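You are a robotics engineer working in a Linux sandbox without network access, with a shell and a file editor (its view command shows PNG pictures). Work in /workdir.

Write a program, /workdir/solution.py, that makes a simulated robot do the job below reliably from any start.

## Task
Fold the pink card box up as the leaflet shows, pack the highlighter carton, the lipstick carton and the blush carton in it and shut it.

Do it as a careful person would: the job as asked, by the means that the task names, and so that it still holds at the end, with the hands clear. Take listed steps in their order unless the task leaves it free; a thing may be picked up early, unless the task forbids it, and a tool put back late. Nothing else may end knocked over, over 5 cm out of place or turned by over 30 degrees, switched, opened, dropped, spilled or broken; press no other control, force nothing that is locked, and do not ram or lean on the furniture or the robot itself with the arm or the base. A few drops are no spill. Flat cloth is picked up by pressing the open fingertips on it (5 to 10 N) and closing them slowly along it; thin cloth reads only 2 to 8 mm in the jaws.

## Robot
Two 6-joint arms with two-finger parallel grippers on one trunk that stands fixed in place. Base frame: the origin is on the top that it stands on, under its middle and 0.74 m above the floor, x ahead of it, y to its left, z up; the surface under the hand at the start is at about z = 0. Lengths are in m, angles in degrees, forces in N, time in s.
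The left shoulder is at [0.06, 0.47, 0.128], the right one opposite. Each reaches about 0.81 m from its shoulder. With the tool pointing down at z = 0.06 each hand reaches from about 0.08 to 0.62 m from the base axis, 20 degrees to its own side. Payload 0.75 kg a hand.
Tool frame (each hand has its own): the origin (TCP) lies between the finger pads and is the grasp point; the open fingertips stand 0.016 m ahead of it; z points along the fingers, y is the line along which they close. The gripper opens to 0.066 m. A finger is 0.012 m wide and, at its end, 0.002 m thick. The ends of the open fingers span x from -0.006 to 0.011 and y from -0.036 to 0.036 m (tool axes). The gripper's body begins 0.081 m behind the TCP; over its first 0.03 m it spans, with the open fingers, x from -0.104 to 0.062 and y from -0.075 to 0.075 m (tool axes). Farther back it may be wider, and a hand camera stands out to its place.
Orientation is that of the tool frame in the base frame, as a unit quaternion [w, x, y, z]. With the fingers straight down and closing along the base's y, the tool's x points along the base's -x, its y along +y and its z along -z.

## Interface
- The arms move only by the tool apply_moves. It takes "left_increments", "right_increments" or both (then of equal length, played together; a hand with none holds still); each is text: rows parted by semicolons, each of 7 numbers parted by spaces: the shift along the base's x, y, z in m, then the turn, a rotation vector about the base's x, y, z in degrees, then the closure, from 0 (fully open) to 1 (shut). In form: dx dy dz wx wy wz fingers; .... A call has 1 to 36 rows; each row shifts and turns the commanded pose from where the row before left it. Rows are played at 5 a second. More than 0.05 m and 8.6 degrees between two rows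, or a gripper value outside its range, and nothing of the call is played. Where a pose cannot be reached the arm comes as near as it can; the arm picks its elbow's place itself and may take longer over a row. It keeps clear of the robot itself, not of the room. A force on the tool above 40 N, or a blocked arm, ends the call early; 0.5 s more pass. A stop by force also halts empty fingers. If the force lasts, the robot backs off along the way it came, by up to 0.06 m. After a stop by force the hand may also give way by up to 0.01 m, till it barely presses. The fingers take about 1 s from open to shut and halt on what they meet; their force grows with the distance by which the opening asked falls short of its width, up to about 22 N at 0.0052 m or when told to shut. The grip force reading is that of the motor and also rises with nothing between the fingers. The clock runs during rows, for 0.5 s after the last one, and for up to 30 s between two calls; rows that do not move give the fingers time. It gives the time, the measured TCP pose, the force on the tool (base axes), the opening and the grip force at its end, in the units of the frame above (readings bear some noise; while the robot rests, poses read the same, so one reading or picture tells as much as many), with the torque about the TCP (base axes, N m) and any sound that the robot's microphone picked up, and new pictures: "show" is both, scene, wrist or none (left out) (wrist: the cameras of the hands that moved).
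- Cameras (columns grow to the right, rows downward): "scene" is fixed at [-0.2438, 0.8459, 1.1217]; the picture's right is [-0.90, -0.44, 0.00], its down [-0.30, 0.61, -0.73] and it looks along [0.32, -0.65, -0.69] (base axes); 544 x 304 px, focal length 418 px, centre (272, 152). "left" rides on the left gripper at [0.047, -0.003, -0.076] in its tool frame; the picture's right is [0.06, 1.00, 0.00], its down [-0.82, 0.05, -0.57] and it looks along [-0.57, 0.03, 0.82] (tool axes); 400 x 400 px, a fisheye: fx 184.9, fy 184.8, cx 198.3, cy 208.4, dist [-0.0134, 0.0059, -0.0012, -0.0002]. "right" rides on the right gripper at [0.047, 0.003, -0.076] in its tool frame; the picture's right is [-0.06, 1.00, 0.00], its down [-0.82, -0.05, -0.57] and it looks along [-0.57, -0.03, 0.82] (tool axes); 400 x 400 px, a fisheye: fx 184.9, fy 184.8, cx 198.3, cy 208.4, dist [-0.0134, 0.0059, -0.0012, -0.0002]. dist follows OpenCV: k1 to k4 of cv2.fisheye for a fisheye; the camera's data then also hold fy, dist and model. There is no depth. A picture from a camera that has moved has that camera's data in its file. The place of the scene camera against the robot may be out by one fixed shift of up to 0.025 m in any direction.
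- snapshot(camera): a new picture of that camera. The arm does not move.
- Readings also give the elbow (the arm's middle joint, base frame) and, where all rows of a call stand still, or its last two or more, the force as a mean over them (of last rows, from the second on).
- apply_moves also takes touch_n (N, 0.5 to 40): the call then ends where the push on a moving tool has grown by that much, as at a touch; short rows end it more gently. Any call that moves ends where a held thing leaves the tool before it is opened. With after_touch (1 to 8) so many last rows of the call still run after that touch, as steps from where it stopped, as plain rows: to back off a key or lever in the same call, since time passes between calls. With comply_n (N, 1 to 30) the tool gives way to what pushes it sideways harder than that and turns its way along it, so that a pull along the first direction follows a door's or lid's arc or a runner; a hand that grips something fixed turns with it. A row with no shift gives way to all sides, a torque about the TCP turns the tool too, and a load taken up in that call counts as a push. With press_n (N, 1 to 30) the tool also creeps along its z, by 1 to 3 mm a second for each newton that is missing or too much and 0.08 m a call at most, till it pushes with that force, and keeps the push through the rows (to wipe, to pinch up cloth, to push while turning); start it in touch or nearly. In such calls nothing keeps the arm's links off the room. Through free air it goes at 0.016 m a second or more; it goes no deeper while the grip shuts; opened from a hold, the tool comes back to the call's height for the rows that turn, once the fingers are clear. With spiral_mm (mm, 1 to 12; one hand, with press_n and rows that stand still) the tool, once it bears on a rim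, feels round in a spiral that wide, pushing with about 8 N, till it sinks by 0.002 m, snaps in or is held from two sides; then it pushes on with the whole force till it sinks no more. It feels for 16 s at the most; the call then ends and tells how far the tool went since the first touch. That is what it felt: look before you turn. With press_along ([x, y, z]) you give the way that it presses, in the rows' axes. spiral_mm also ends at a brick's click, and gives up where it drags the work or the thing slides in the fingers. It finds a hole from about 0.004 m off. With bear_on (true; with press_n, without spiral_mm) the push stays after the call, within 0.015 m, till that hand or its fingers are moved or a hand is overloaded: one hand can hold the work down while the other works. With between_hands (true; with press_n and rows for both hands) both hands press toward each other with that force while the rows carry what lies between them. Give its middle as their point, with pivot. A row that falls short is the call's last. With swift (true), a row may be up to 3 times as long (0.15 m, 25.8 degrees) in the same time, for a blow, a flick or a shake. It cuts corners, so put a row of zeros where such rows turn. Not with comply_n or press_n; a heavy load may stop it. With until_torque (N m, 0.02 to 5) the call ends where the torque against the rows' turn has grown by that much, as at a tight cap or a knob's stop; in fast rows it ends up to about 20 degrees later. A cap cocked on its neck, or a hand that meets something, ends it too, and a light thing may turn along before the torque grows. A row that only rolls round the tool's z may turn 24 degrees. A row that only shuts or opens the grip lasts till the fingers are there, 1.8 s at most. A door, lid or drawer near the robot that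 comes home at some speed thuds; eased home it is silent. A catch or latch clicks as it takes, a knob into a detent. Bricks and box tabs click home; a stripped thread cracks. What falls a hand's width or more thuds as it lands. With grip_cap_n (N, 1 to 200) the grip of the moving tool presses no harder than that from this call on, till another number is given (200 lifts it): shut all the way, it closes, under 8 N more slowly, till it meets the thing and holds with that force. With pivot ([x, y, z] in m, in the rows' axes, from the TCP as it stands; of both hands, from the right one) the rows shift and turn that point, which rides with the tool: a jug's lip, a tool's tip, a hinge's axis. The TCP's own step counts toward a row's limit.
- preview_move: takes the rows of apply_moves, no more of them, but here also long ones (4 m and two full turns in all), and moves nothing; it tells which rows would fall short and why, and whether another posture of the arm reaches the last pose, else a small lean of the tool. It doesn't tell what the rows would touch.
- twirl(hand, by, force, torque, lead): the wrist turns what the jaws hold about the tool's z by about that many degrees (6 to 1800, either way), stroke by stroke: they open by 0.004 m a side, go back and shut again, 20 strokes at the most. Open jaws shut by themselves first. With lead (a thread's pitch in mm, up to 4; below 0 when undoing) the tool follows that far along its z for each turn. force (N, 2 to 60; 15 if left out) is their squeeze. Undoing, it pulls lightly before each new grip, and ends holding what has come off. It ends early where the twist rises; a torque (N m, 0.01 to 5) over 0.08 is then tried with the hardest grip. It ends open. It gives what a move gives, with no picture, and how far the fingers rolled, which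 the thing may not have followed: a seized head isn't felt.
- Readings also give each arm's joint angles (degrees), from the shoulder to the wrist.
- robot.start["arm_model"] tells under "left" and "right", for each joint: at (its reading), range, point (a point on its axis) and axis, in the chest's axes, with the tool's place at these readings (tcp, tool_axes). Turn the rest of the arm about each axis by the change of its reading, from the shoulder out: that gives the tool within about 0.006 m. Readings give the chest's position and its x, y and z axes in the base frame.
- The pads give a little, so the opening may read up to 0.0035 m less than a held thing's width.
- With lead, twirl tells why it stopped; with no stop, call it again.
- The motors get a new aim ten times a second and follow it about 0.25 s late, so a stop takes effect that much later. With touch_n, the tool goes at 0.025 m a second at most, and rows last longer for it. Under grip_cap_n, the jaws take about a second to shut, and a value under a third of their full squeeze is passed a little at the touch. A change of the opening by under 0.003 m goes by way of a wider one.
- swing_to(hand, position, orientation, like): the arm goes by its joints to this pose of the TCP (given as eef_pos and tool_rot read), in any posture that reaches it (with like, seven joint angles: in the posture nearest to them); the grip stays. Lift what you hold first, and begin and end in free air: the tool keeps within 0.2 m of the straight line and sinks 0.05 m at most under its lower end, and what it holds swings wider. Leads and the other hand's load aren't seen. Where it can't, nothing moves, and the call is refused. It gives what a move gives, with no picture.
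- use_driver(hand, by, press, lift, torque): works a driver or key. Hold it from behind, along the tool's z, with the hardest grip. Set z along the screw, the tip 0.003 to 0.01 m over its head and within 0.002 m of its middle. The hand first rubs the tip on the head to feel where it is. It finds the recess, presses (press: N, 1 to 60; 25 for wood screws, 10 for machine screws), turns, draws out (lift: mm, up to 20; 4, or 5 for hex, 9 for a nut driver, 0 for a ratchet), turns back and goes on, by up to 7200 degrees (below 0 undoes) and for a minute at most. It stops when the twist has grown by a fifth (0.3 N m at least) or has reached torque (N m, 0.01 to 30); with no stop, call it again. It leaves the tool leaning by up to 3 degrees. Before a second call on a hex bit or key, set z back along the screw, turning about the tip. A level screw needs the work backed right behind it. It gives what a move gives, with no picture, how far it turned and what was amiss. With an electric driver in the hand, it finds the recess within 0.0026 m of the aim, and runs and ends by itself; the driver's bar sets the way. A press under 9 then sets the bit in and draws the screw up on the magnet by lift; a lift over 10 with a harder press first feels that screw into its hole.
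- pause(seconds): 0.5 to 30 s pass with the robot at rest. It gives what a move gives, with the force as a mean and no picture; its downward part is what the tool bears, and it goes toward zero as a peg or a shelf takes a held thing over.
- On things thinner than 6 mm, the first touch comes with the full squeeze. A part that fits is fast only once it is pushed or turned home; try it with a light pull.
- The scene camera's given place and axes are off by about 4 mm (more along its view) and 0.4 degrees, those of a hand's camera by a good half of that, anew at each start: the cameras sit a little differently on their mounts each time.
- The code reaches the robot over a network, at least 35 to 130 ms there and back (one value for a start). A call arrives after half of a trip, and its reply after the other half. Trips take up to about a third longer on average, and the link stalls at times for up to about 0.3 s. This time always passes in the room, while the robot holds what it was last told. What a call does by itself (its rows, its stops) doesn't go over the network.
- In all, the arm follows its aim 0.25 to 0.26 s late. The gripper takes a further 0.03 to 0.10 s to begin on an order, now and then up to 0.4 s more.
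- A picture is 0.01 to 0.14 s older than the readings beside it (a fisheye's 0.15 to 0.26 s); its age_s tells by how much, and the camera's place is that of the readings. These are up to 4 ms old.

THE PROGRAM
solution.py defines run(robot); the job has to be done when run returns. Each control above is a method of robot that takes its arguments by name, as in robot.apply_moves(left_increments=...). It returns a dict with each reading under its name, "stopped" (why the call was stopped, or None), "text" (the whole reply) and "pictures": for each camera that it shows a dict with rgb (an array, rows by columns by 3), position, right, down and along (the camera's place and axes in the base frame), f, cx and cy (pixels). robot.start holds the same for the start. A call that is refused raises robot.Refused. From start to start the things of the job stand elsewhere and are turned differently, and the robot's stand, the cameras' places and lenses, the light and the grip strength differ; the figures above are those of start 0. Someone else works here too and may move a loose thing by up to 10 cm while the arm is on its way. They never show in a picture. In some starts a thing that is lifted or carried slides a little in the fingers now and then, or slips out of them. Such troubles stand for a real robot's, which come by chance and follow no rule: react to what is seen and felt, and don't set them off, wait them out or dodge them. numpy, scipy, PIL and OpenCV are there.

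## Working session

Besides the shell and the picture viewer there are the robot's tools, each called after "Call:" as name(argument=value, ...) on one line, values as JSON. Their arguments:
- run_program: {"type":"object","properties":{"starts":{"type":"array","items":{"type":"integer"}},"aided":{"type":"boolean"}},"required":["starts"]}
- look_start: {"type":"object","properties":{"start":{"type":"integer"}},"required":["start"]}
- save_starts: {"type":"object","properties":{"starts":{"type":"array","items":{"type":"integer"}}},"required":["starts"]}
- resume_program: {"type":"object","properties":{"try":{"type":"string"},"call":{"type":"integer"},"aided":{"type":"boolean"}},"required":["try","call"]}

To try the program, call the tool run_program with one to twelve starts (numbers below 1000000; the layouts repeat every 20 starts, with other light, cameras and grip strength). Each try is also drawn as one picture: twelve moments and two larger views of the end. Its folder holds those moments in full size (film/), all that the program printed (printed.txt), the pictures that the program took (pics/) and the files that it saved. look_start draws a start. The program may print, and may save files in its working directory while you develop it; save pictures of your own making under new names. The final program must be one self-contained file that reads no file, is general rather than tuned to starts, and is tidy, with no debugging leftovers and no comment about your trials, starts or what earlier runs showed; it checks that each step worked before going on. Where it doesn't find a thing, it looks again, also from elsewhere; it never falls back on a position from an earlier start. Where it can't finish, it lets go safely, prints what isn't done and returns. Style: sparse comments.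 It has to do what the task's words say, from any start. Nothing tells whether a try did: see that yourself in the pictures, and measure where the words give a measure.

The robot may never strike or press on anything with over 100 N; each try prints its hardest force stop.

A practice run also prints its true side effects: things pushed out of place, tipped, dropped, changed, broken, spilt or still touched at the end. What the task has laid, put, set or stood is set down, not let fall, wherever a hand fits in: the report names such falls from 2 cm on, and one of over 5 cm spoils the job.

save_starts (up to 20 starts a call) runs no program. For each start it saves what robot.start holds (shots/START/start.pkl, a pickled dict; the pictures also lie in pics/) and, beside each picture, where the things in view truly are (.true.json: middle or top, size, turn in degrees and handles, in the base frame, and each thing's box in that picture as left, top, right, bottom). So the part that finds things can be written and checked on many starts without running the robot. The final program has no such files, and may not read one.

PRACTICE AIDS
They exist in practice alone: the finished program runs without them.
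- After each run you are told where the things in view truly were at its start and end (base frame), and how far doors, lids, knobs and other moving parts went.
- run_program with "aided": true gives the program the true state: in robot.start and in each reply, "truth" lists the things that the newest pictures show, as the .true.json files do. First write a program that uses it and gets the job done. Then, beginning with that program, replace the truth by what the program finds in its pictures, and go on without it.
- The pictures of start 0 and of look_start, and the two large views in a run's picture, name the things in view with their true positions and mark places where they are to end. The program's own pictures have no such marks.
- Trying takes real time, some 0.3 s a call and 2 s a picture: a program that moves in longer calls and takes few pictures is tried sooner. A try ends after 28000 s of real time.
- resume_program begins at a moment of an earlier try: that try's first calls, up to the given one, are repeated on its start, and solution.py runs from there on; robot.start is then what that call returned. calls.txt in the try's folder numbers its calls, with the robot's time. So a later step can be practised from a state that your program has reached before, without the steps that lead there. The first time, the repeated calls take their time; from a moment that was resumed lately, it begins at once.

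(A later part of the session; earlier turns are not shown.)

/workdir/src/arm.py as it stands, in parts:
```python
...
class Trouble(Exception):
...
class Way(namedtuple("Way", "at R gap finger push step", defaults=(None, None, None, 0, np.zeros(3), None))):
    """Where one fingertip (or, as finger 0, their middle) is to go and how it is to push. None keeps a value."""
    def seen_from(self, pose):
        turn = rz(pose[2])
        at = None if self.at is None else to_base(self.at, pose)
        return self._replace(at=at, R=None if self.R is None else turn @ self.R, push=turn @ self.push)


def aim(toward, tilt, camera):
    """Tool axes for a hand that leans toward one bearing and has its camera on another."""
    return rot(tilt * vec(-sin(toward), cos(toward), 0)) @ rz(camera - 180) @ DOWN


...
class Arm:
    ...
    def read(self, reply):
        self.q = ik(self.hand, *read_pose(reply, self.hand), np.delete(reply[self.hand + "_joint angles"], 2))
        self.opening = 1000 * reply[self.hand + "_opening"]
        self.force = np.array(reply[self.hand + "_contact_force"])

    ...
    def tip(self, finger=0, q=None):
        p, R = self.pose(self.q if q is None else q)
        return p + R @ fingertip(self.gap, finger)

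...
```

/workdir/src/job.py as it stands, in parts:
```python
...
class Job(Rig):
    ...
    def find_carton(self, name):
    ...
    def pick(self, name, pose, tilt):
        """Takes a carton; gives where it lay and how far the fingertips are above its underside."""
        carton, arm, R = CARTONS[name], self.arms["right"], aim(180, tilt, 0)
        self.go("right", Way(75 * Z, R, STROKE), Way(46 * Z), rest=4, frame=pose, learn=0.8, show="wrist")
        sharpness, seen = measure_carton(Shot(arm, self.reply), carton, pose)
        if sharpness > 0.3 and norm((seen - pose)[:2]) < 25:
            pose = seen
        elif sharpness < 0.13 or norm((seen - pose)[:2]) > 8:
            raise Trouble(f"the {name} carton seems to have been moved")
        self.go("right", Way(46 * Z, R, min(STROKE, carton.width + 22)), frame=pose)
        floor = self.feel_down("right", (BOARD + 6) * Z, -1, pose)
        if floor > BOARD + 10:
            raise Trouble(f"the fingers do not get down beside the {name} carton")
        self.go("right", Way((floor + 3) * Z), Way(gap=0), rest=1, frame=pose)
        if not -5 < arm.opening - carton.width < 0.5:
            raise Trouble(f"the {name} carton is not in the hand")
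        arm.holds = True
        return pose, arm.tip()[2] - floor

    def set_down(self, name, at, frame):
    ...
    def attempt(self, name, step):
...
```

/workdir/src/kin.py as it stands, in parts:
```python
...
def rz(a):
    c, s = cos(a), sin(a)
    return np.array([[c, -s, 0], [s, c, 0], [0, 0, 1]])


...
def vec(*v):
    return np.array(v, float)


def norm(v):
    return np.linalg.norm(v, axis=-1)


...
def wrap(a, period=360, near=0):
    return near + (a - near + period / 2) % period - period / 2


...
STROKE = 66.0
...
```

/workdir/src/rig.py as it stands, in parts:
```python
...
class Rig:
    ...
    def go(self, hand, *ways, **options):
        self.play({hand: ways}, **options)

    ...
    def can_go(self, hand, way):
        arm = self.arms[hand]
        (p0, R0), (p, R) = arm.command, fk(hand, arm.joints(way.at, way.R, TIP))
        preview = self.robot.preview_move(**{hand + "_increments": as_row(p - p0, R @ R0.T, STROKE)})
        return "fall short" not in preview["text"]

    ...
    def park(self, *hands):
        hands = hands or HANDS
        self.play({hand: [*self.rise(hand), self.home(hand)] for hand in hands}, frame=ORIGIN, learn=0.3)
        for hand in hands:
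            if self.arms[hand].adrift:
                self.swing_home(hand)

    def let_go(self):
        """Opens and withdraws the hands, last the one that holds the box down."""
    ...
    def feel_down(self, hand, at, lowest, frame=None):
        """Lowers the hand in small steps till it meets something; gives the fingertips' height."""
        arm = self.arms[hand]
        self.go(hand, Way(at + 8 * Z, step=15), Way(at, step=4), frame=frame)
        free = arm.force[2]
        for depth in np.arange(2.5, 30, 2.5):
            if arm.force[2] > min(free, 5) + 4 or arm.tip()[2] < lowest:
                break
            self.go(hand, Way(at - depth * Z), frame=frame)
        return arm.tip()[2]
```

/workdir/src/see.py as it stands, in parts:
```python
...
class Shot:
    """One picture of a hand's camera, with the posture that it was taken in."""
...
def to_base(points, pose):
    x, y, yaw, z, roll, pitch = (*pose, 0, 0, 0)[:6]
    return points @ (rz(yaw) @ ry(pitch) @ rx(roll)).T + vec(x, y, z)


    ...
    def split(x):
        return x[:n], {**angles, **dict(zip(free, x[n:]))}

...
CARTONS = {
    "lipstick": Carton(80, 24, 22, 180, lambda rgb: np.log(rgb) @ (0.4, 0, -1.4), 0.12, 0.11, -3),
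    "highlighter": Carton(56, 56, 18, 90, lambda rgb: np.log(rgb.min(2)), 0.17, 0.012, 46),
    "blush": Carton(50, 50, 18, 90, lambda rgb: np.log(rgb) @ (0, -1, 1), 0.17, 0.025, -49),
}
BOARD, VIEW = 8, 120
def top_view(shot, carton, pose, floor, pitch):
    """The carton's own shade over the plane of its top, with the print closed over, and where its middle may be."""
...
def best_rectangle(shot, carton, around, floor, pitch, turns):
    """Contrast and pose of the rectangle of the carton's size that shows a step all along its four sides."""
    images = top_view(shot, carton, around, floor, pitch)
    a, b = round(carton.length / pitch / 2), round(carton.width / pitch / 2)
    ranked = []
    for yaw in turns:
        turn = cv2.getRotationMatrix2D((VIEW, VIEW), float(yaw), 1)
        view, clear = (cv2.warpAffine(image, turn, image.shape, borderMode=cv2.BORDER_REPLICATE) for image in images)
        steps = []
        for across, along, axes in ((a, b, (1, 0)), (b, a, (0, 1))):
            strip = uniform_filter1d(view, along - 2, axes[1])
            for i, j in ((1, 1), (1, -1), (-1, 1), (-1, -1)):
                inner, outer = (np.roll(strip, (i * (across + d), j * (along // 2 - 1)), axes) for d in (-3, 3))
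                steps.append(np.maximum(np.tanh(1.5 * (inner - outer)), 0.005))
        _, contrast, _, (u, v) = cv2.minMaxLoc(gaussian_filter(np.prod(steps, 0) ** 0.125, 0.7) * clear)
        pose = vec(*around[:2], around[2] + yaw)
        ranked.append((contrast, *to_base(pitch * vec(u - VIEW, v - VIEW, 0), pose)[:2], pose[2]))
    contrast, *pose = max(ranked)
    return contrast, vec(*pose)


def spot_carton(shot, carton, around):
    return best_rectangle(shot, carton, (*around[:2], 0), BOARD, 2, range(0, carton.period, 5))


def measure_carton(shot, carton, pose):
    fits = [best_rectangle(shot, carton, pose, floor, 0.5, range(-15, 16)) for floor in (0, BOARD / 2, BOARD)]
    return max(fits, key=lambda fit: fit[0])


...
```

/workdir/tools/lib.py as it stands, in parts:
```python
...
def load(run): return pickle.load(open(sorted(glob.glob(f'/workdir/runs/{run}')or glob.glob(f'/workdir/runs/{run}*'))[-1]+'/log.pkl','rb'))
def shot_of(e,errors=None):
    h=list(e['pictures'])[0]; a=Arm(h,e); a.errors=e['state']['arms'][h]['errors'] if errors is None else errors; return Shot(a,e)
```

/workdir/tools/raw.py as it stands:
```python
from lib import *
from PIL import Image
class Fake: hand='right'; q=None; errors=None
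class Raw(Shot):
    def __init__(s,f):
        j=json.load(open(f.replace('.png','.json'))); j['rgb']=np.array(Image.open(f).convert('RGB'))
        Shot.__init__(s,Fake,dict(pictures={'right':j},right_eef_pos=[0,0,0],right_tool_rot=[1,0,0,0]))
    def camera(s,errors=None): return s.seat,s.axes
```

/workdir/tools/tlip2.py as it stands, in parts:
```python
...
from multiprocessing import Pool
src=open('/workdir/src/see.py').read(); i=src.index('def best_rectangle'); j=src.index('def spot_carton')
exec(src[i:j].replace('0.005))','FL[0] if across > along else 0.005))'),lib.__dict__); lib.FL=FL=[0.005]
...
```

View /workdir/v/lip.png

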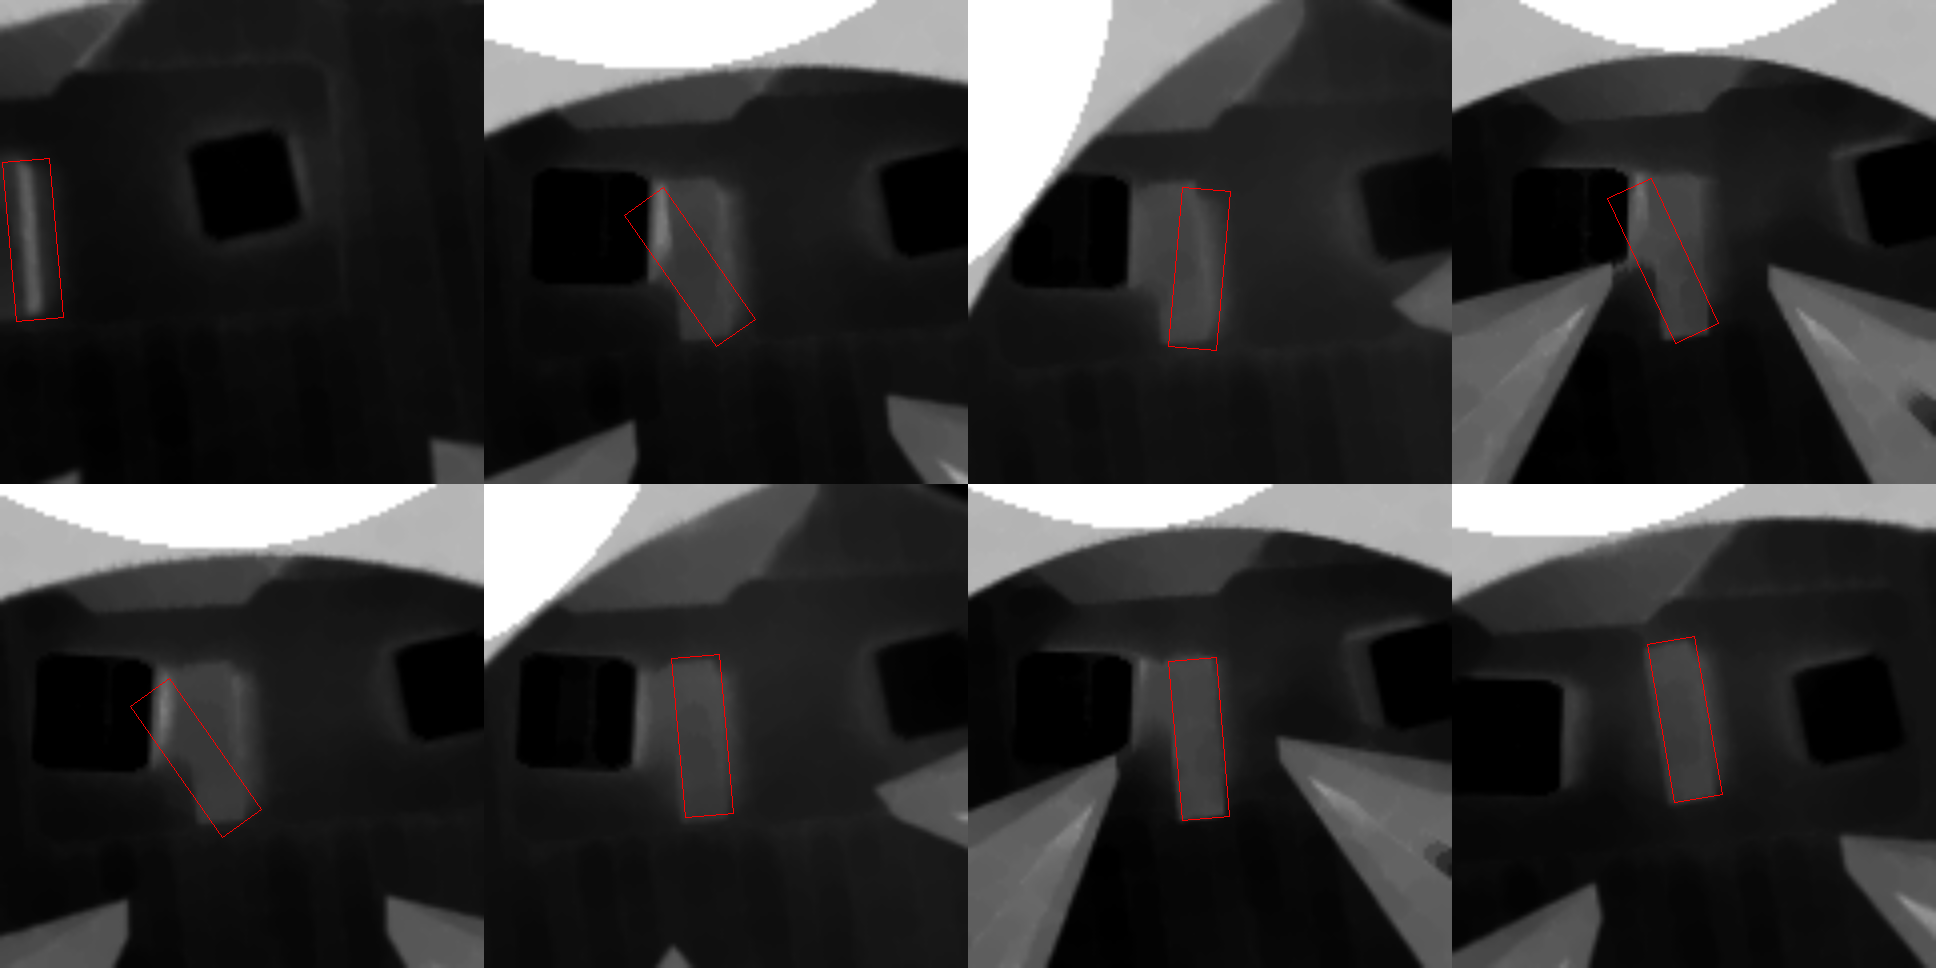

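```bash
cd /workdir; nproc; cat > tools/cset.py <<'E'
from raw import *
import os
names=list(CARTONS); S=[]
for d in sorted(glob.glob('/workdir/runs/04[245]*')):
    if '044_start204' in d or '045_start220' in d: continue
    L=load(d.split('/')[-1])
    for k,nm in enumerate(names):
        es=[e for e in L if e['step']==10+k and any(v[0] in('measure_carton','spot_carton') for v in e.get('vision',[]))]
        hovs=[e for e in es if e['vision'][0][0]=='measure_carton']
        if len(hovs)!=1: print('skip',d,nm,len(hovs)); continue
        hov=hovs[0]; ref=hov['vision'][0][2][1]; near=[e for e in es if e['n']<hov['n']][-1]; box=es[-1]
        tag=d.split('/')[-1]
        S+=[(tag,nm,'far',shot_of(es[0]),vec(190,-280,0),ref),(tag,nm,'near',shot_of(near),ref+(3,-3,0),ref),(tag,nm,'hover',shot_of(hov),hov['vision'][0][1][0],ref)]
        v=[v for v in box['vision'] if v[0]=='measure_carton'][0]; S.append((tag,nm,'box',shot_of(box),vec(*v[1][0]),v[2][1]))
        for j in range(k): S+=[(tag,names[j],'nofar',shot_of(es[0]),vec(190,-280,0),None),(tag,names[j],'nonear',shot_of(near),ref,None)]
        for j in range(k+1,3):
            b=box['state']['box']; S.append((tag,names[j],'nobox',shot_of(box),vec(*to_base(vec(1.6,CARTONS[names[j]].place,0),b)[:2],b[2]),None))
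d='/workdir/runs/050_start7432/pics/'
for n,kind,ref in ((334,'far',(85,-281,85)),(335,'near',(75,-286,86)),(336,'near',(73,-290,88)),(339,'hover',(75,-291,86)),(351,'near',(70,-286,85)),(352,'near',(71,-292,85)),(354,'hover',(77.5,-294,85))):
    S.append((f'7432_{n}','lipstick',kind,Raw(d+f'{n}_right.png'),vec(190,-280,0) if kind=='far' else vec(*ref)+(6,3,6),vec(*ref)))
print(len(S))
E
for s in 049_start301 050_start314; do ./py - $s <<'E'
import sys,glob,json
for f in sorted(glob.glob(f'runs/{sys.argv[1]}/pics/*.json'))[-24:]: print(f[-14:-5],json.load(open(f))['position'],end='; ')
print()
E
done; time ./py tools/cset.py
```

```text
2
/292_left [0.2156, 0.1035, 0.1718]; /301_left [0.2524, 0.1487, 0.2644]; 304_right [0.2737, 0.0292, 0.167]; /317_left [0.2447, 0.1087, 0.2658]; 319_right [0.1911, -0.28, 0.2684]; 320_right [0.199, -0.3127, 0.1996]; 322_right [0.199, -0.3564, 0.1361]; /327_left [0.243, 0.1096, 0.2647]; 329_right [0.191, -0.2801, 0.2711]; 331_right [0.1702, -0.3166, 0.2021]; 333_right [0.169, -0.3615, 0.1385]; 350_right [0.2407, -0.0221, 0.2543]; 352_right [0.1919, -0.2799, 0.2683]; 353_right [0.2823, -0.3031, 0.1974]; 356_right [0.2393, -0.3134, 0.1356]; 364_right [0.1514, 0.0393, 0.1725]; 373_right [0.2423, -0.0242, 0.2529]; 375_right [0.1923, -0.2809, 0.2669]; 376_right [0.1116, -0.3211, 0.1973]; 378_right [0.1101, -0.3676, 0.1355]; 387_right [0.3299, 0.0053, 0.1744]; 397_right [0.2388, -0.0223, 0.254]; 399_right [0.2773, -0.0672, 0.172]; /425_left [0.187, 0.1522, 0.3134]; 
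/361_left [0.2258, 0.1091, 0.1724]; /370_left [0.2577, 0.1566, 0.2627]; 372_right [0.2785, 0.0389, 0.1809]; /386_left [0.2486, 0.1176, 0.2632]; 388_right [0.1866, -0.2683, 0.2693]; 389_right [0.1214, -0.2476, 0.1993]; 392_right [0.0991, -0.2865, 0.1376]; 400_right [0.235, -0.0118, 0.1826]; 410_right [0.2367, -0.0138, 0.2687]; 412_right [0.1858, -0.2677, 0.2686]; 413_right [0.0121, -0.2483, 0.1988]; 415_right [0.0148, -0.2905, 0.1372]; 424_right [0.1489, 0.049, 0.1875]; 434_right [0.2382, -0.0159, 0.2686]; 436_right [0.1853, -0.2688, 0.2684]; 437_right [0.1914, -0.2452, 0.1978]; 439_right [0.1858, -0.289, 0.1355]; /444_left [0.2483, 0.1165, 0.2623]; 447_right [0.1859, -0.2673, 0.2687]; 448_right [0.1001, -0.2771, 0.2002]; 450_right [0.0924, -0.319, 0.1373]; 470_right [0.2376, -0.0132, 0.2701]; 472_right [0.2878, -0.0652, 0.1876]; /498_left [0.192, 0.1576, 0.3083]; 
skip /workdir/runs/042_start103 lipstick 2
skip /workdir/runs/042_start103 highlighter 2
skip /workdir/runs/042_start103 blush 2
skip /workdir/runs/042_start105 lipstick 2
skip /workdir/runs/042_start105 highlighter 2
skip /workdir/runs/042_start105 blush 2
skip /workdir/runs/042_start107 lipstick 2
skip /workdir/runs/042_start107 highlighter 2
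skip /workdir/runs/042_start107 blush 2
skip /workdir/runs/042_start108 lipstick 2
skip /workdir/runs/042_start108 highlighter 2
skip /workdir/runs/042_start108 blush 2
skip /workdir/runs/042_start110 lipstick 2
skip /workdir/runs/042_start110 highlighter 6
skip /workdir/runs/042_start110 blush 2
skip /workdir/runs/042_start112 lipstick 2
skip /workdir/runs/042_start112 highlighter 4
skip /workdir/runs/042_start112 blush 2
skip /workdir/runs/042_start114 lipstick 2
skip /workdir/runs/042_start114 highlighter 2
skip /workdir/runs/042_start114 blush 2
skip /workdir/runs/042_start116 lipstick 2
skip /workdir/runs/042_start116 highlighter 2
skip /workdir/runs/042_start116 blush 2
skip /workdir/runs/042_start118 lipstick 2
skip /workdir/runs/042_start118 highlighter 2
skip /workdir/runs/042_start118 blush 2
skip /workdir/runs/042_start119 lipstick 2
skip /workdir/runs/042_start119 highlighter 2
skip /workdir/runs/042_start119 blush 2
skip /workdir/runs/044_start200 lipstick 3
skip /workdir/runs/044_start200 highlighter 2
skip /workdir/runs/044_start200 blush 2
skip /workdir/runs/044_start201 lipstick 2
skip /workdir/runs/044_start201 highlighter 2
skip /workdir/runs/044_start201 blush 2
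skip /workdir/runs/044_start202 lipstick 2
skip /workdir/runs/044_start202 highlighter 2
skip /workdir/runs/044_start202 blush 2
skip /workdir/runs/044_start203 lipstick 2
skip /workdir/runs/044_start203 highlighter 2
skip /workdir/runs/044_start203 blush 2
skip /workdir/runs/044_start206 lipstick 2
skip /workdir/runs/044_start206 highlighter 2
skip /workdir/runs/044_start206 blush 2
skip /workdir/runs/044_start208 lipstick 2
skip /workdir/runs/044_start208 highlighter 3
skip /workdir/runs/044_start208 blush 2
skip /workdir/runs/044_start209 lipstick 2
skip /workdir/runs/044_start209 highlighter 2
skip /workdir/runs/044_start209 blush 2
skip /workdir/runs/044_start211 lipstick 2
skip /workdir/runs/044_start211 highlighter 2
skip /workdir/runs/044_start211 blush 2
skip /workdir/runs/044_start213 lipstick 2
skip /workdir/runs/044_start213 highlighter 2
skip /workdir/runs/044_start213 blush 2
skip /workdir/runs/044_start215 lipstick 2
skip /workdir/runs/044_start215 highlighter 2
skip /workdir/runs/044_start215 blush 2
skip /workdir/runs/044_start217 lipstick 2
skip /workdir/runs/044_start217 highlighter 2
skip /workdir/runs/044_start217 blush 2
skip /workdir/runs/045_start204 lipstick 2
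skip /workdir/runs/045_start204 highlighter 2
skip /workdir/runs/045_start204 blush 2
skip /workdir/runs/045_start205 lipstick 2
skip /workdir/runs/045_start205 highlighter 2
skip /workdir/runs/045_start205 blush 3
skip /workdir/runs/045_start207 lipstick 2
skip /workdir/runs/045_start207 highlighter 2
skip /workdir/runs/045_start207 blush 2
skip /workdir/runs/045_start210 lipstick 2
skip /workdir/runs/045_start210 highlighter 2
skip /workdir/runs/045_start210 blush 2
skip /workdir/runs/045_start212 lipstick 2
skip /workdir/runs/045_start212 highlighter 2
skip /workdir/runs/045_start212 blush 2
skip /workdir/runs/045_start214 lipstick 2
skip /workdir/runs/045_start214 highlighter 2
skip /workdir/runs/045_start214 blush 2
skip /workdir/runs/045_start216 lipstick 2
skip /workdir/runs/045_start216 highlighter 2
skip /workdir/runs/045_start216 blush 2
skip /workdir/runs/045_start218 lipstick 2
skip /workdir/runs/045_start218 highlighter 2
skip /workdir/runs/045_start218 blush 2
skip /workdir/runs/045_start219 lipstick 2
skip /workdir/runs/045_start219 highlighter 2
skip /workdir/runs/045_start219 blush 2
skip /workdir/runs/045_start221 lipstick 2
skip /workdir/runs/045_start221 highlighter 2
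skip /workdir/runs/045_start221 blush 2
skip /workdir/runs/045_start229 lipstick 2
skip /workdir/runs/045_start229 highlighter 2
skip /workdir/runs/045_start229 blush 2
7
real	0m4.453s
user	0m3.868s
sys	0m0.732s
```

```bash
cd /workdir && ./py - <<'E'
s=open('tools/cset.py').read()
s=s.replace("""        if len(hovs)!=1: print('skip',d,nm,len(hovs)); continue
        hov=hovs[0]""","""        if len(hovs)!=2: continue
        hov=hovs[0]""").replace("hov['vision'][0][1][0],ref)]","vec(*hov['vision'][0][1][0]),ref)]")
open('tools/cset.py','w').write(s)
E
cat > tools/tfit.py <<'E'
from cset import *
import lib
from multiprocessing import Pool
P=dict(k=1.5,fl=.005,old=True)
old=lib.best_rectangle
def new(shot, carton, around, floor, pitch, turns):
    images = top_view(shot, carton, around, floor, pitch)
    a, b = round(carton.length / pitch / 2), round(carton.width / pitch / 2)
    ranked = []
    for yaw in turns:
        turn = cv2.getRotationMatrix2D((VIEW, VIEW), float(yaw), 1)
        view, clear = (cv2.warpAffine(image, turn, image.shape, borderMode=cv2.BORDER_REPLICATE) for image in images)
        steps = []
        for across, along, axes in ((a, b, (1, 0)), (b, a, (0, 1))):
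            drop = np.tanh(P['k'] * (np.roll(view, 3, axes[0]) - np.roll(view, -3, axes[0])))
            strip = uniform_filter1d(drop, along - 2, axes[1])
            for i, j in ((1, 1), (1, -1), (-1, 1), (-1, -1)):
                steps.append(np.maximum(i * np.roll(strip, (-i * across, j * (along // 2 - 1)), axes), P['fl']))
        _, contrast, _, (u, v) = cv2.minMaxLoc(gaussian_filter(np.prod(steps, 0) ** 0.125, 0.7) * clear)
        pose = vec(*around[:2], around[2] + yaw)
        ranked.append((contrast, *to_base(pitch * vec(u - VIEW, v - VIEW, 0), pose)[:2], pose[2]))
    contrast, *pose = max(ranked)
    return contrast, vec(*pose)
def err(p,ref,c): return (np.nan,np.nan) if ref is None else (norm((p-ref)[:2]),abs(wrap(p[2]-ref[2],c.period)))
def one(i):
    tag,nm,kind,s,at,ref=S[i]; c=CARTONS[nm]; a=m=np.nan
    if kind.endswith('far'): a,p=spot_carton(s,c,at)
    elif kind.endswith('near'): a,p=lib.best_rectangle(s,c,(*at[:2],0),BOARD,P.get('pitch',2),range(0,c.period,5)); m,p=measure_carton(s,c,p)
    else: m,p=measure_carton(s,c,at)
    return a,m,*err(p,ref,c)
def setp(**k): P.update(k); lib.best_rectangle=old if P['old'] else new
if __name__=='__main__':
    idx=[i for i,s in enumerate(S) if s[0].startswith('7432')]
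    for v in (dict(old=True,pitch=2),dict(old=True,pitch=1),*[dict(old=False,k=k,fl=fl,pitch=p) for p in (2,1) for k in (1.5,4) for fl in (.005,.05)]):
        setp(**v)
        with Pool(2) as Q: r=Q.map(one,idx)
        print(v); print('   ',' | '.join('%.2f %.2f (%2.0f %2.0f)'%x for x in r))
E
time ./py tools/tfit.py
```

```text
Traceback (most recent call last):
  File "/workdir/tools/tfit.py", line 1, in <module>
    from cset import *
  File "/workdir/tools/cset.py", line 14, in <module>
    v=[v for v in box['vision'] if v[0]=='measure_carton'][0]; S.append((tag,nm,'box',shot_of(box),vec(*v[1][0]),v[2][1]))
                                                                                      ~~~~~~~^^^^^
  File "/workdir/tools/lib.py", line 16, in shot_of
    h=list(e['pictures'])[0]; a=Arm(h,e); a.errors=e['state']['arms'][h]['errors'] if errors is None else errors; return Shot(a,e)
      ~~~~~~~~~~~~~~~~~~~^^^
IndexError: list index out of range

real	0m0.475s
user	0m0.588s
sys	0m0.093s
```

```bash
cd /workdir && ./py - <<'E'
s=open('tools/cset.py').read()
s=s.replace("box=es[-1]","box=es[-1]; bs=shot_of([e for e in L if e['n']<=box['n'] and e['pictures']][-1])").replace("shot_of(box)","bs")
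open('tools/cset.py','w').write(s)
E
time ./py tools/tfit.py
```

```text
bash: 12074 Killed                     ./py tools/tfit.py

real	2m39.863s
user	0m8.250s
sys	0m52.933s
```

```bash
cd /workdir && free -m | head -2 && cat > tools/cset.py <<'E'
from raw import *
import os
def pack_(s,rgb): 
    eye,axes=s.camera(); return dict(rgb=rgb,position=eye/1000,right=axes[:,0],down=axes[:,1],along=axes[:,2],f=s.focal[0],fy=s.focal[1],cx=s.centre[0]-.5,cy=s.centre[1]-.5,dist=s.lens[:-1][::-1])
def lite(e): return pack_(shot_of(e),list(e['pictures'].values())[0]['rgb'])
def file(f): j=json.load(open(f.replace('.png','.json'))); j['rgb']=np.array(Image.open(f).convert('RGB')); return j
class Lite(Raw):
    def __init__(s,j): Shot.__init__(s,Fake,dict(pictures={'right':j},right_eef_pos=[0,0,0],right_tool_rot=[1,0,0,0]))
names=list(CARTONS)
def build():
    S=[]
    for d in sorted(glob.glob('/workdir/runs/04[245]*')):
        if '044_start204' in d or '045_start220' in d: continue
        L=load(d.split('/')[-1])
        for k,nm in enumerate(names):
            es=[e for e in L if e['step']==10+k and any(v[0] in('measure_carton','spot_carton') for v in e.get('vision',[]))]
            hovs=[e for e in es if e['vision'][0][0]=='measure_carton']
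            if len(hovs)!=2: continue
            hov=hovs[0]; ref=hov['vision'][0][2][1]; near=lite([e for e in es if e['n']<hov['n']][-1]); box=es[-1]; bs=lite([e for e in L if e['n']<=box['n'] and e['pictures']][-1])
            tag=d.split('/')[-1]; far=lite(es[0])
            S+=[(tag,nm,'far',far,vec(190,-280,0),ref),(tag,nm,'near',near,ref+(3,-3,0),ref),(tag,nm,'hover',lite(hov),vec(*hov['vision'][0][1][0]),ref)]
            v=[v for v in box['vision'] if v[0]=='measure_carton'][0]; S.append((tag,nm,'box',bs,vec(*v[1][0]),v[2][1]))
            for j in range(k): S+=[(tag,names[j],'nofar',far,vec(190,-280,0),None),(tag,names[j],'nonear',near,ref,None)]
            for j in range(k+1,3):
                b=box['state']['box']; S.append((tag,names[j],'nobox',bs,vec(*to_base(vec(1.6,CARTONS[names[j]].place,0),b)[:2],b[2]),None))
    d='/workdir/runs/050_start7432/pics/'
    for n,kind,ref in ((334,'far',(85,-281,85)),(335,'near',(75,-286,86)),(336,'near',(73,-290,88)),(339,'hover',(75,-291,86)),(351,'near',(70,-286,85)),(352,'near',(71,-292,85)),(354,'hover',(77.5,-294,85))):
        S.append((f'7432_{n}','lipstick',kind,file(d+f'{n}_right.png'),vec(190,-280,0) if kind=='far' else vec(*ref)+(6,3,6),vec(*ref)))
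    pickle.dump(S,open('/workdir/v/cset.pkl','wb'))
if __name__=='__main__': build()
S=pickle.load(open('/workdir/v/cset.pkl','rb')); print(len(S))
E
time ./py tools/cset.py && time ./py tools/tfit.py
```

```text
               total        used        free      shared  buff/cache   available
Mem:            3984         245        3833          13          59        3739
644
644
real	0m13.605s
user	0m10.776s
sys	0m1.848s
multiprocessing.pool.RemoteTraceback: 
"""
Traceback (most recent call last):
  File "/workdir/tools/tfit.py", line 27, in one
    if kind.endswith('far'): a,p=spot_carton(s,c,at)
                                 ~~~~~~~~~~~^^^^^^^^
  File "lib", line 586, in spot_carton
  File "lib", line 566, in best_rectangle
  File "lib", line 555, in top_view
AttributeError: 'dict' object has no attribute 'project'
"""

The above exception was the direct cause of the following exception:

Traceback (most recent call last):
  File "/workdir/tools/tfit.py", line 36, in <module>
    with Pool(2) as Q: r=Q.map(one,idx)
                         ~~~~~^^^^^^^^^
AttributeError: 'dict' object has no attribute 'project'

real	0m0.760s
user	0m0.756s
sys	0m0.199s
```

```bash
cd /workdir && sed -i "s/tag,nm,kind,s,at,ref=S\[i\]; c=CARTONS\[nm\]; a=m=np.nan/tag,nm,kind,s,at,ref=S[i]; s=Lite(s); c=CARTONS[nm]; a=m=np.nan/" tools/tfit.py && time ./py tools/tfit.py
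```

```text
644
{'old': True, 'pitch': 2}
    0.59 nan ( 1  0) | 0.48 0.17 (20 44) | 0.42 0.23 ( 1  4) | nan 0.31 ( 4  0) | 0.53 0.20 ( 8 33) | 0.42 0.27 ( 0  0) | nan 0.52 ( 0  0)
{'old': True, 'pitch': 1}
    0.59 nan ( 1  0) | 0.30 0.21 ( 6  3) | 0.33 0.23 ( 1  4) | nan 0.31 ( 4  0) | 0.33 0.20 ( 8 33) | 0.33 0.27 ( 1  0) | nan 0.52 ( 0  0)
{'old': False, 'k': 1.5, 'fl': 0.005, 'pitch': 2}
    0.57 nan ( 1  0) | 0.46 0.21 ( 5  3) | 0.41 0.23 ( 1  4) | nan 0.30 ( 3  0) | 0.47 0.25 ( 7  5) | 0.41 0.27 ( 0  0) | nan 0.51 ( 0  0)
{'old': False, 'k': 1.5, 'fl': 0.05, 'pitch': 2}
    0.57 nan ( 1  0) | 0.46 0.28 ( 5  3) | 0.46 0.28 ( 1  0) | nan 0.40 ( 3  0) | 0.48 0.31 ( 7  3) | 0.44 0.29 ( 0  1) | nan 0.51 ( 0  0)
{'old': False, 'k': 4, 'fl': 0.005, 'pitch': 2}
    0.88 nan ( 1  0) | 0.75 0.44 ( 6 11) | 0.69 0.46 ( 1  4) | nan 0.46 ( 3  0) | 0.75 0.48 ( 7  5) | 0.67 0.53 ( 0  1) | nan 0.80 ( 0  0)
{'old': False, 'k': 4, 'fl': 0.05, 'pitch': 2}
    0.88 nan ( 1  0) | 0.75 0.49 ( 5  3) | 0.69 0.49 ( 1  1) | nan 0.62 ( 3  0) | 0.75 0.54 ( 7  2) | 0.67 0.53 ( 0  1) | nan 0.80 ( 0  0)
{'old': False, 'k': 1.5, 'fl': 0.005, 'pitch': 1}
    0.57 nan ( 1  0) | 0.30 0.21 ( 6  3) | 0.32 0.23 ( 1  4) | nan 0.30 ( 3  0) | 0.31 0.24 ( 7  5) | 0.32 0.27 ( 1  0) | nan 0.51 ( 0  0)
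{'old': False, 'k': 1.5, 'fl': 0.05, 'pitch': 1}
    0.57 nan ( 1  0) | 0.37 0.28 ( 6  3) | 0.37 0.28 ( 1  1) | nan 0.40 ( 3  0) | 0.39 0.31 ( 7  3) | 0.36 0.29 ( 1  1) | nan 0.51 ( 0  0)
{'old': False, 'k': 4, 'fl': 0.005, 'pitch': 1}
    0.88 nan ( 1  0) | 0.54 0.43 ( 6 10) | 0.56 0.45 ( 1  4) | nan 0.46 ( 3  0) | 0.55 0.48 ( 8  5) | 0.60 0.53 ( 1  0) | nan 0.80 ( 0  0)
{'old': False, 'k': 4, 'fl': 0.05, 'pitch': 1}
    0.88 nan ( 1  0) | 0.58 0.49 ( 6  4) | 0.58 0.49 ( 1  2) | nan 0.62 ( 3  0) | 0.60 0.54 ( 7  2) | 0.60 0.53 ( 1  1) | nan 0.80 ( 0  0)
real	0m15.114s
user	0m26.636s
sys	0m1.167s
```

```bash
cd /workdir && cat > tools/tfit2.py <<'E'
from tfit import *
out={}
for v in (dict(old=True),dict(old=False,k=1.5,fl=.005),dict(old=False,k=1.5,fl=.03)):
    setp(**v)
    with Pool(2) as Q: r=np.array(Q.map(one,range(len(S))))
    print(v); out[str(v)]=r
    for nm in names:
        o=[]
        for kind in ('far','nofar','near','nonear','hover','box','nobox'):
            x=r[[i for i,s in enumerate(S) if s[1:3]==(nm,kind) and s[0][0]!='7']]
            if not len(x): continue
            col=x[:,0] if kind.endswith('far') else x[:,1]
            o.append(f'{kind} max {col.max():.2f}' if kind[:2]=='no' else f'{kind} {col.min():.2f}/{np.median(col):.2f} e{x[:,2].max():.1f},{x[:,3].max():.0f}')
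        print('  ',nm,' | '.join(o),flush=True)
pickle.dump(out,open('v/tfit2.pkl','wb'))
E
time OMP_NUM_THREADS=1 ./py tools/tfit2.py
```

```text
644
{'old': True}
   lipstick far 0.48/0.58 e19.3,14 | nofar max 0.30 | near 0.21/0.40 e5.0,6 | nonear max 0.23 | hover 0.50/0.65 e0.5,1 | box 0.23/0.31 e1.1,1
   highlighter far 0.70/0.73 e2.9,4 | nofar max 0.20 | near 0.65/0.70 e1.0,1 | nonear max 0.18 | hover 0.53/0.63 e0.0,0 | box 0.65/0.75 e0.0,0 | nobox max 0.14
   blush far 0.39/0.56 e4.1,3 | near 0.38/0.41 e1.8,0 | hover 0.41/0.44 e0.0,0 | box 0.28/0.32 e0.0,0 | nobox max 0.02
{'old': False, 'k': 1.5, 'fl': 0.005}
   lipstick far 0.47/0.57 e19.3,12 | nofar max 0.29 | near 0.20/0.39 e5.6,7 | nonear max 0.22 | hover 0.49/0.65 e0.5,1 | box 0.23/0.30 e1.1,1
   highlighter far 0.69/0.73 e2.9,3 | nofar max 0.18 | near 0.65/0.70 e1.0,0 | nonear max 0.17 | hover 0.52/0.63 e0.5,0 | box 0.64/0.75 e0.5,0 | nobox max 0.14
   blush far 0.39/0.56 e4.1,3 | near 0.38/0.41 e1.8,0 | hover 0.41/0.44 e0.0,0 | box 0.28/0.31 e0.0,0 | nobox max 0.02
{'old': False, 'k': 1.5, 'fl': 0.03}
   lipstick far 0.47/0.57 e19.3,12 | nofar max 0.29 | near 0.20/0.39 e5.6,7 | nonear max 0.24 | hover 0.49/0.65 e0.5,1 | box 0.23/0.30 e1.1,1
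   highlighter far 0.69/0.73 e2.9,3 | nofar max 0.18 | near 0.65/0.70 e1.0,0 | nonear max 0.26 | hover 0.52/0.63 e0.5,0 | box 0.64/0.75 e0.5,0 | nobox max 0.17
   blush far 0.39/0.56 e4.1,3 | near 0.38/0.41 e1.8,0 | hover 0.41/0.44 e0.0,0 | box 0.28/0.31 e0.0,0 | nobox max 0.06
real	4m14.793s
user	7m59.727s
sys	0m13.836s
```

```bash
cd /workdir && cat tools/ed.py && ./py - <<'E'
def rep(f,a,b):
    s=open(f).read(); assert s.count(a)==1,(f,a); open(f,'w').write(s.replace(a,b))
rep('src/see.py','''            strip = uniform_filter1d(view, along - 2, axes[1])
            for i, j in ((1, 1), (1, -1), (-1, 1), (-1, -1)):
                inner, outer = (np.roll(strip, (i * (across + d), j * (along // 2 - 1)), axes) for d in (-3, 3))
                steps.append(np.maximum(np.tanh(1.5 * (inner - outer)), 0.005))
''','''            rise = np.tanh(1.5 * (np.roll(view, -3, axes[0]) - np.roll(view, 3, axes[0])))
            strip = uniform_filter1d(rise, along - 2, axes[1])
            for i, j in ((1, 1), (1, -1), (-1, 1), (-1, -1)):
                steps.append(np.maximum(i * np.roll(strip, (i * across, j * (along // 2 - 1)), axes), 0.005))
''')
rep('src/job.py','''        if sharpness > 0.3 and norm((seen - pose)[:2]) < 25:
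            pose = seen
        elif sharpness < 0.13 or norm((seen - pose)[:2]) > 8:
            raise Trouble(f"the {name} carton seems to have been moved")
        self.go("right", Way(46 * Z, R, min(STROKE, carton.width + 22)), frame=pose)
        floor = self.feel_down("right", (BOARD + 6) * Z, -1, pose)
        if floor > BOARD + 10:
            raise Trouble(f"the fingers do not get down beside the {name} carton")
        self.go("right", Way((floor + 3) * Z), Way(gap=0), rest=1, frame=pose)
''','''        if sharpness < 0.13 or norm((seen - pose)[:2]) > (25 if sharpness > 0.3 else 8):
            raise Trouble(f"the {name} carton seems to have been moved")
        # A narrower opening gets in between cartons that lie close together.
        for room in (20, 13, 7):
            self.go("right", Way(46 * Z, R, step=10), Way(gap=min(STROKE, carton.width + room)), frame=seen)
            floor = self.feel_down("right", (BOARD + 25) * Z, -1, seen)
            if floor < BOARD + 10:
                break
        else:
            raise Trouble(f"the fingers do not get down beside the {name} carton")
        self.go("right", Way((floor + 3) * Z), Way(gap=0), rest=1, frame=seen)
''')
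rep('src/job.py','return pose, arm.tip()[2] - floor','return seen, arm.tip()[2] - floor')
rep('src/rig.py','np.arange(2.5, 30, 2.5)','np.arange(2.5, 45, 2.5)')
E
cat exp/drops.py; cat pr pa
```

```text
def sub(f,a,b,n=1):
    f=f if '/' in f else f'/workdir/src/{f}.py'; s=open(f).read(); assert a in s,(f,a); open(f,'w').write(s.replace(a,b) if n==0 else s.replace(a,b,n))
def cut(f,a,b,new):
    f=f if '/' in f else f'/workdir/src/{f}.py'; s=open(f).read(); i=s.index(a); j=s.index(b,i) if b else len(s); open(f,'w').write(s[:i]+new+s[j:])
def main(job,steps):
    plan=[]; _ap=Rig.approach
    def ap(s,ways):
        a=s.arms['right']
        if a.holds and 'right' in ways and plan:
            d=plan.pop(0); w=ways['right'][0]; p=s.local(a.tip())
            s.go('right',w._replace(at=w.at+d*unit(p-w.at))); s.go('right',Way(gap=min(66,a.opening+8)),rest=2); raise Slip('emulated drop %d'%d)
        return _ap(s,ways)
    Rig.approach=ap
    for st,ds in zip(steps[10:13],DROPS):
        plan[:]=ds; print('RESULT',job.attempt(*st) or job.attempt(*st))
DROPS=([0,30,110],[0,25,110],[0,25,110])
#!/bin/bash
d=$(ls -d runs/${1}* | tail -1); echo $d; grep -v -e '^=====' -e '^$' -e '^#[0-9]* _' -e '^box' -e ' feel ' -e 'snap scene *$' $d/printed.txt | sed -z 's/ *\n  ^/ ^/g' | cut -c1-${2:-260}
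#!/usr/bin/env python3
# anomalies only
import sys,re,glob,os
W=int(os.environ.get('W',190))
for r in sys.argv[1:]:
  for d in sorted(glob.glob(f'runs/{r}')or glob.glob(f'runs/{r}*')):
    print('##',d); step=''; shown=None; bs=[]; cart=[]
    for l in open(d+'/printed.txt'):
        l=' '.join(l.split()); bad=False
        if not l or l.startswith(('=====','[','find_blank','spot_carton')): continue
        if re.match(r'== \d',l): step=l; continue
        if l.startswith('outline_share'): bs.append((float(l.split()[1]),step.split()[1]))
        elif l.startswith(('measure_carton','lettering')): cart.append(l.split()[1])
        elif l.startswith('find_box'):
            a,b=l.split(' share '); e=[abs(float(v)) for v in a.split('err')[1].strip(' []').split()]
            w=[m[0] for m in re.finditer(r'(\w+)=(-?\d+)\((-?\d+)\)',b) if abs(int(m[2])-int(m[3]))>9 and m[1] not in('wt','iw')]
            bad=max(e)>3 or float(b[:4])<.9 or w; l=a+' '+b[:4]+' '+(' '.join(w) if 'nan' not in b else b[5:].replace('(nan)',''))
        elif l.startswith('#'): bad=("['" in l or '["' in l) and "['heard: click, click']" not in l
        else: bad=l!='== -> True' and not l.startswith('calibrate')
        if bad:
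            if shown!=step and not l.startswith(('ALL','t=')): print(step); shown=step
            print('  ',l.replace('the commanded pose is now the measured one','')[:W])
    print('   glance',*['%.2f@%s'%b for b in sorted(bs)[:3]],'| cartons',*cart[:14])
```

```bash
cd /workdir && cat > exp/tight.py <<'E'
def main(job,steps):
    job.attempt(*steps[0]); rng=np.random.default_rng(int(abs(job.box[0]*1000)))
    def take(name):
        for k in range(4):
            try:
                pose=job.find_carton(name)
                leaning={tilt: Way(vec(-4,0,2),aim(180,tilt,0)).seen_from(pose) for tilt in (0,6,12,18)}
                tilt=next((tilt for tilt,way in leaning.items() if job.can_go("right",way)),24)
                pose,h=job.pick(name,pose,tilt)
                job.go("right",Way(30*Z,step=10),Way((60+h)*Z,aim(180,tilt,0),step=20),frame=pose,show='wrist')
                print('RESULT took in',k+1); return pose,h,tilt
            except Trouble as t: print('TROUBLE',t); job.let_go()
        raise SystemError('failed')
    for i,(other,g) in enumerate((('highlighter',12),('blush',7),('highlighter',5),('blush',2),('highlighter',8))):
        D.step=100+i; o=job.find_carton(other)
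        pose,h,tilt=take('lipstick')
        yaw=wrap(o[2],90,pose[2]); fr=vec(*o[:2],yaw); s=np.sign((rz(-yaw)@(pose-o))[1])
        at=to_base(vec(rng.uniform(-14,4),s*(CARTONS[other].width/2+12+g),0),fr); fr=vec(*at[:2],yaw+(rng.uniform(-6,6) if g>5 else 0))
        print('PLACE',other,g,fr)
        job.go('right',Way((75+h)*Z,aim(180,max(tilt,12),0)),frame=fr); job.set_down('lipstick',(BOARD+h)*Z,fr); job.park('right')
    take('lipstick')
E
./mk tight
```

```text
steps 0 None
```

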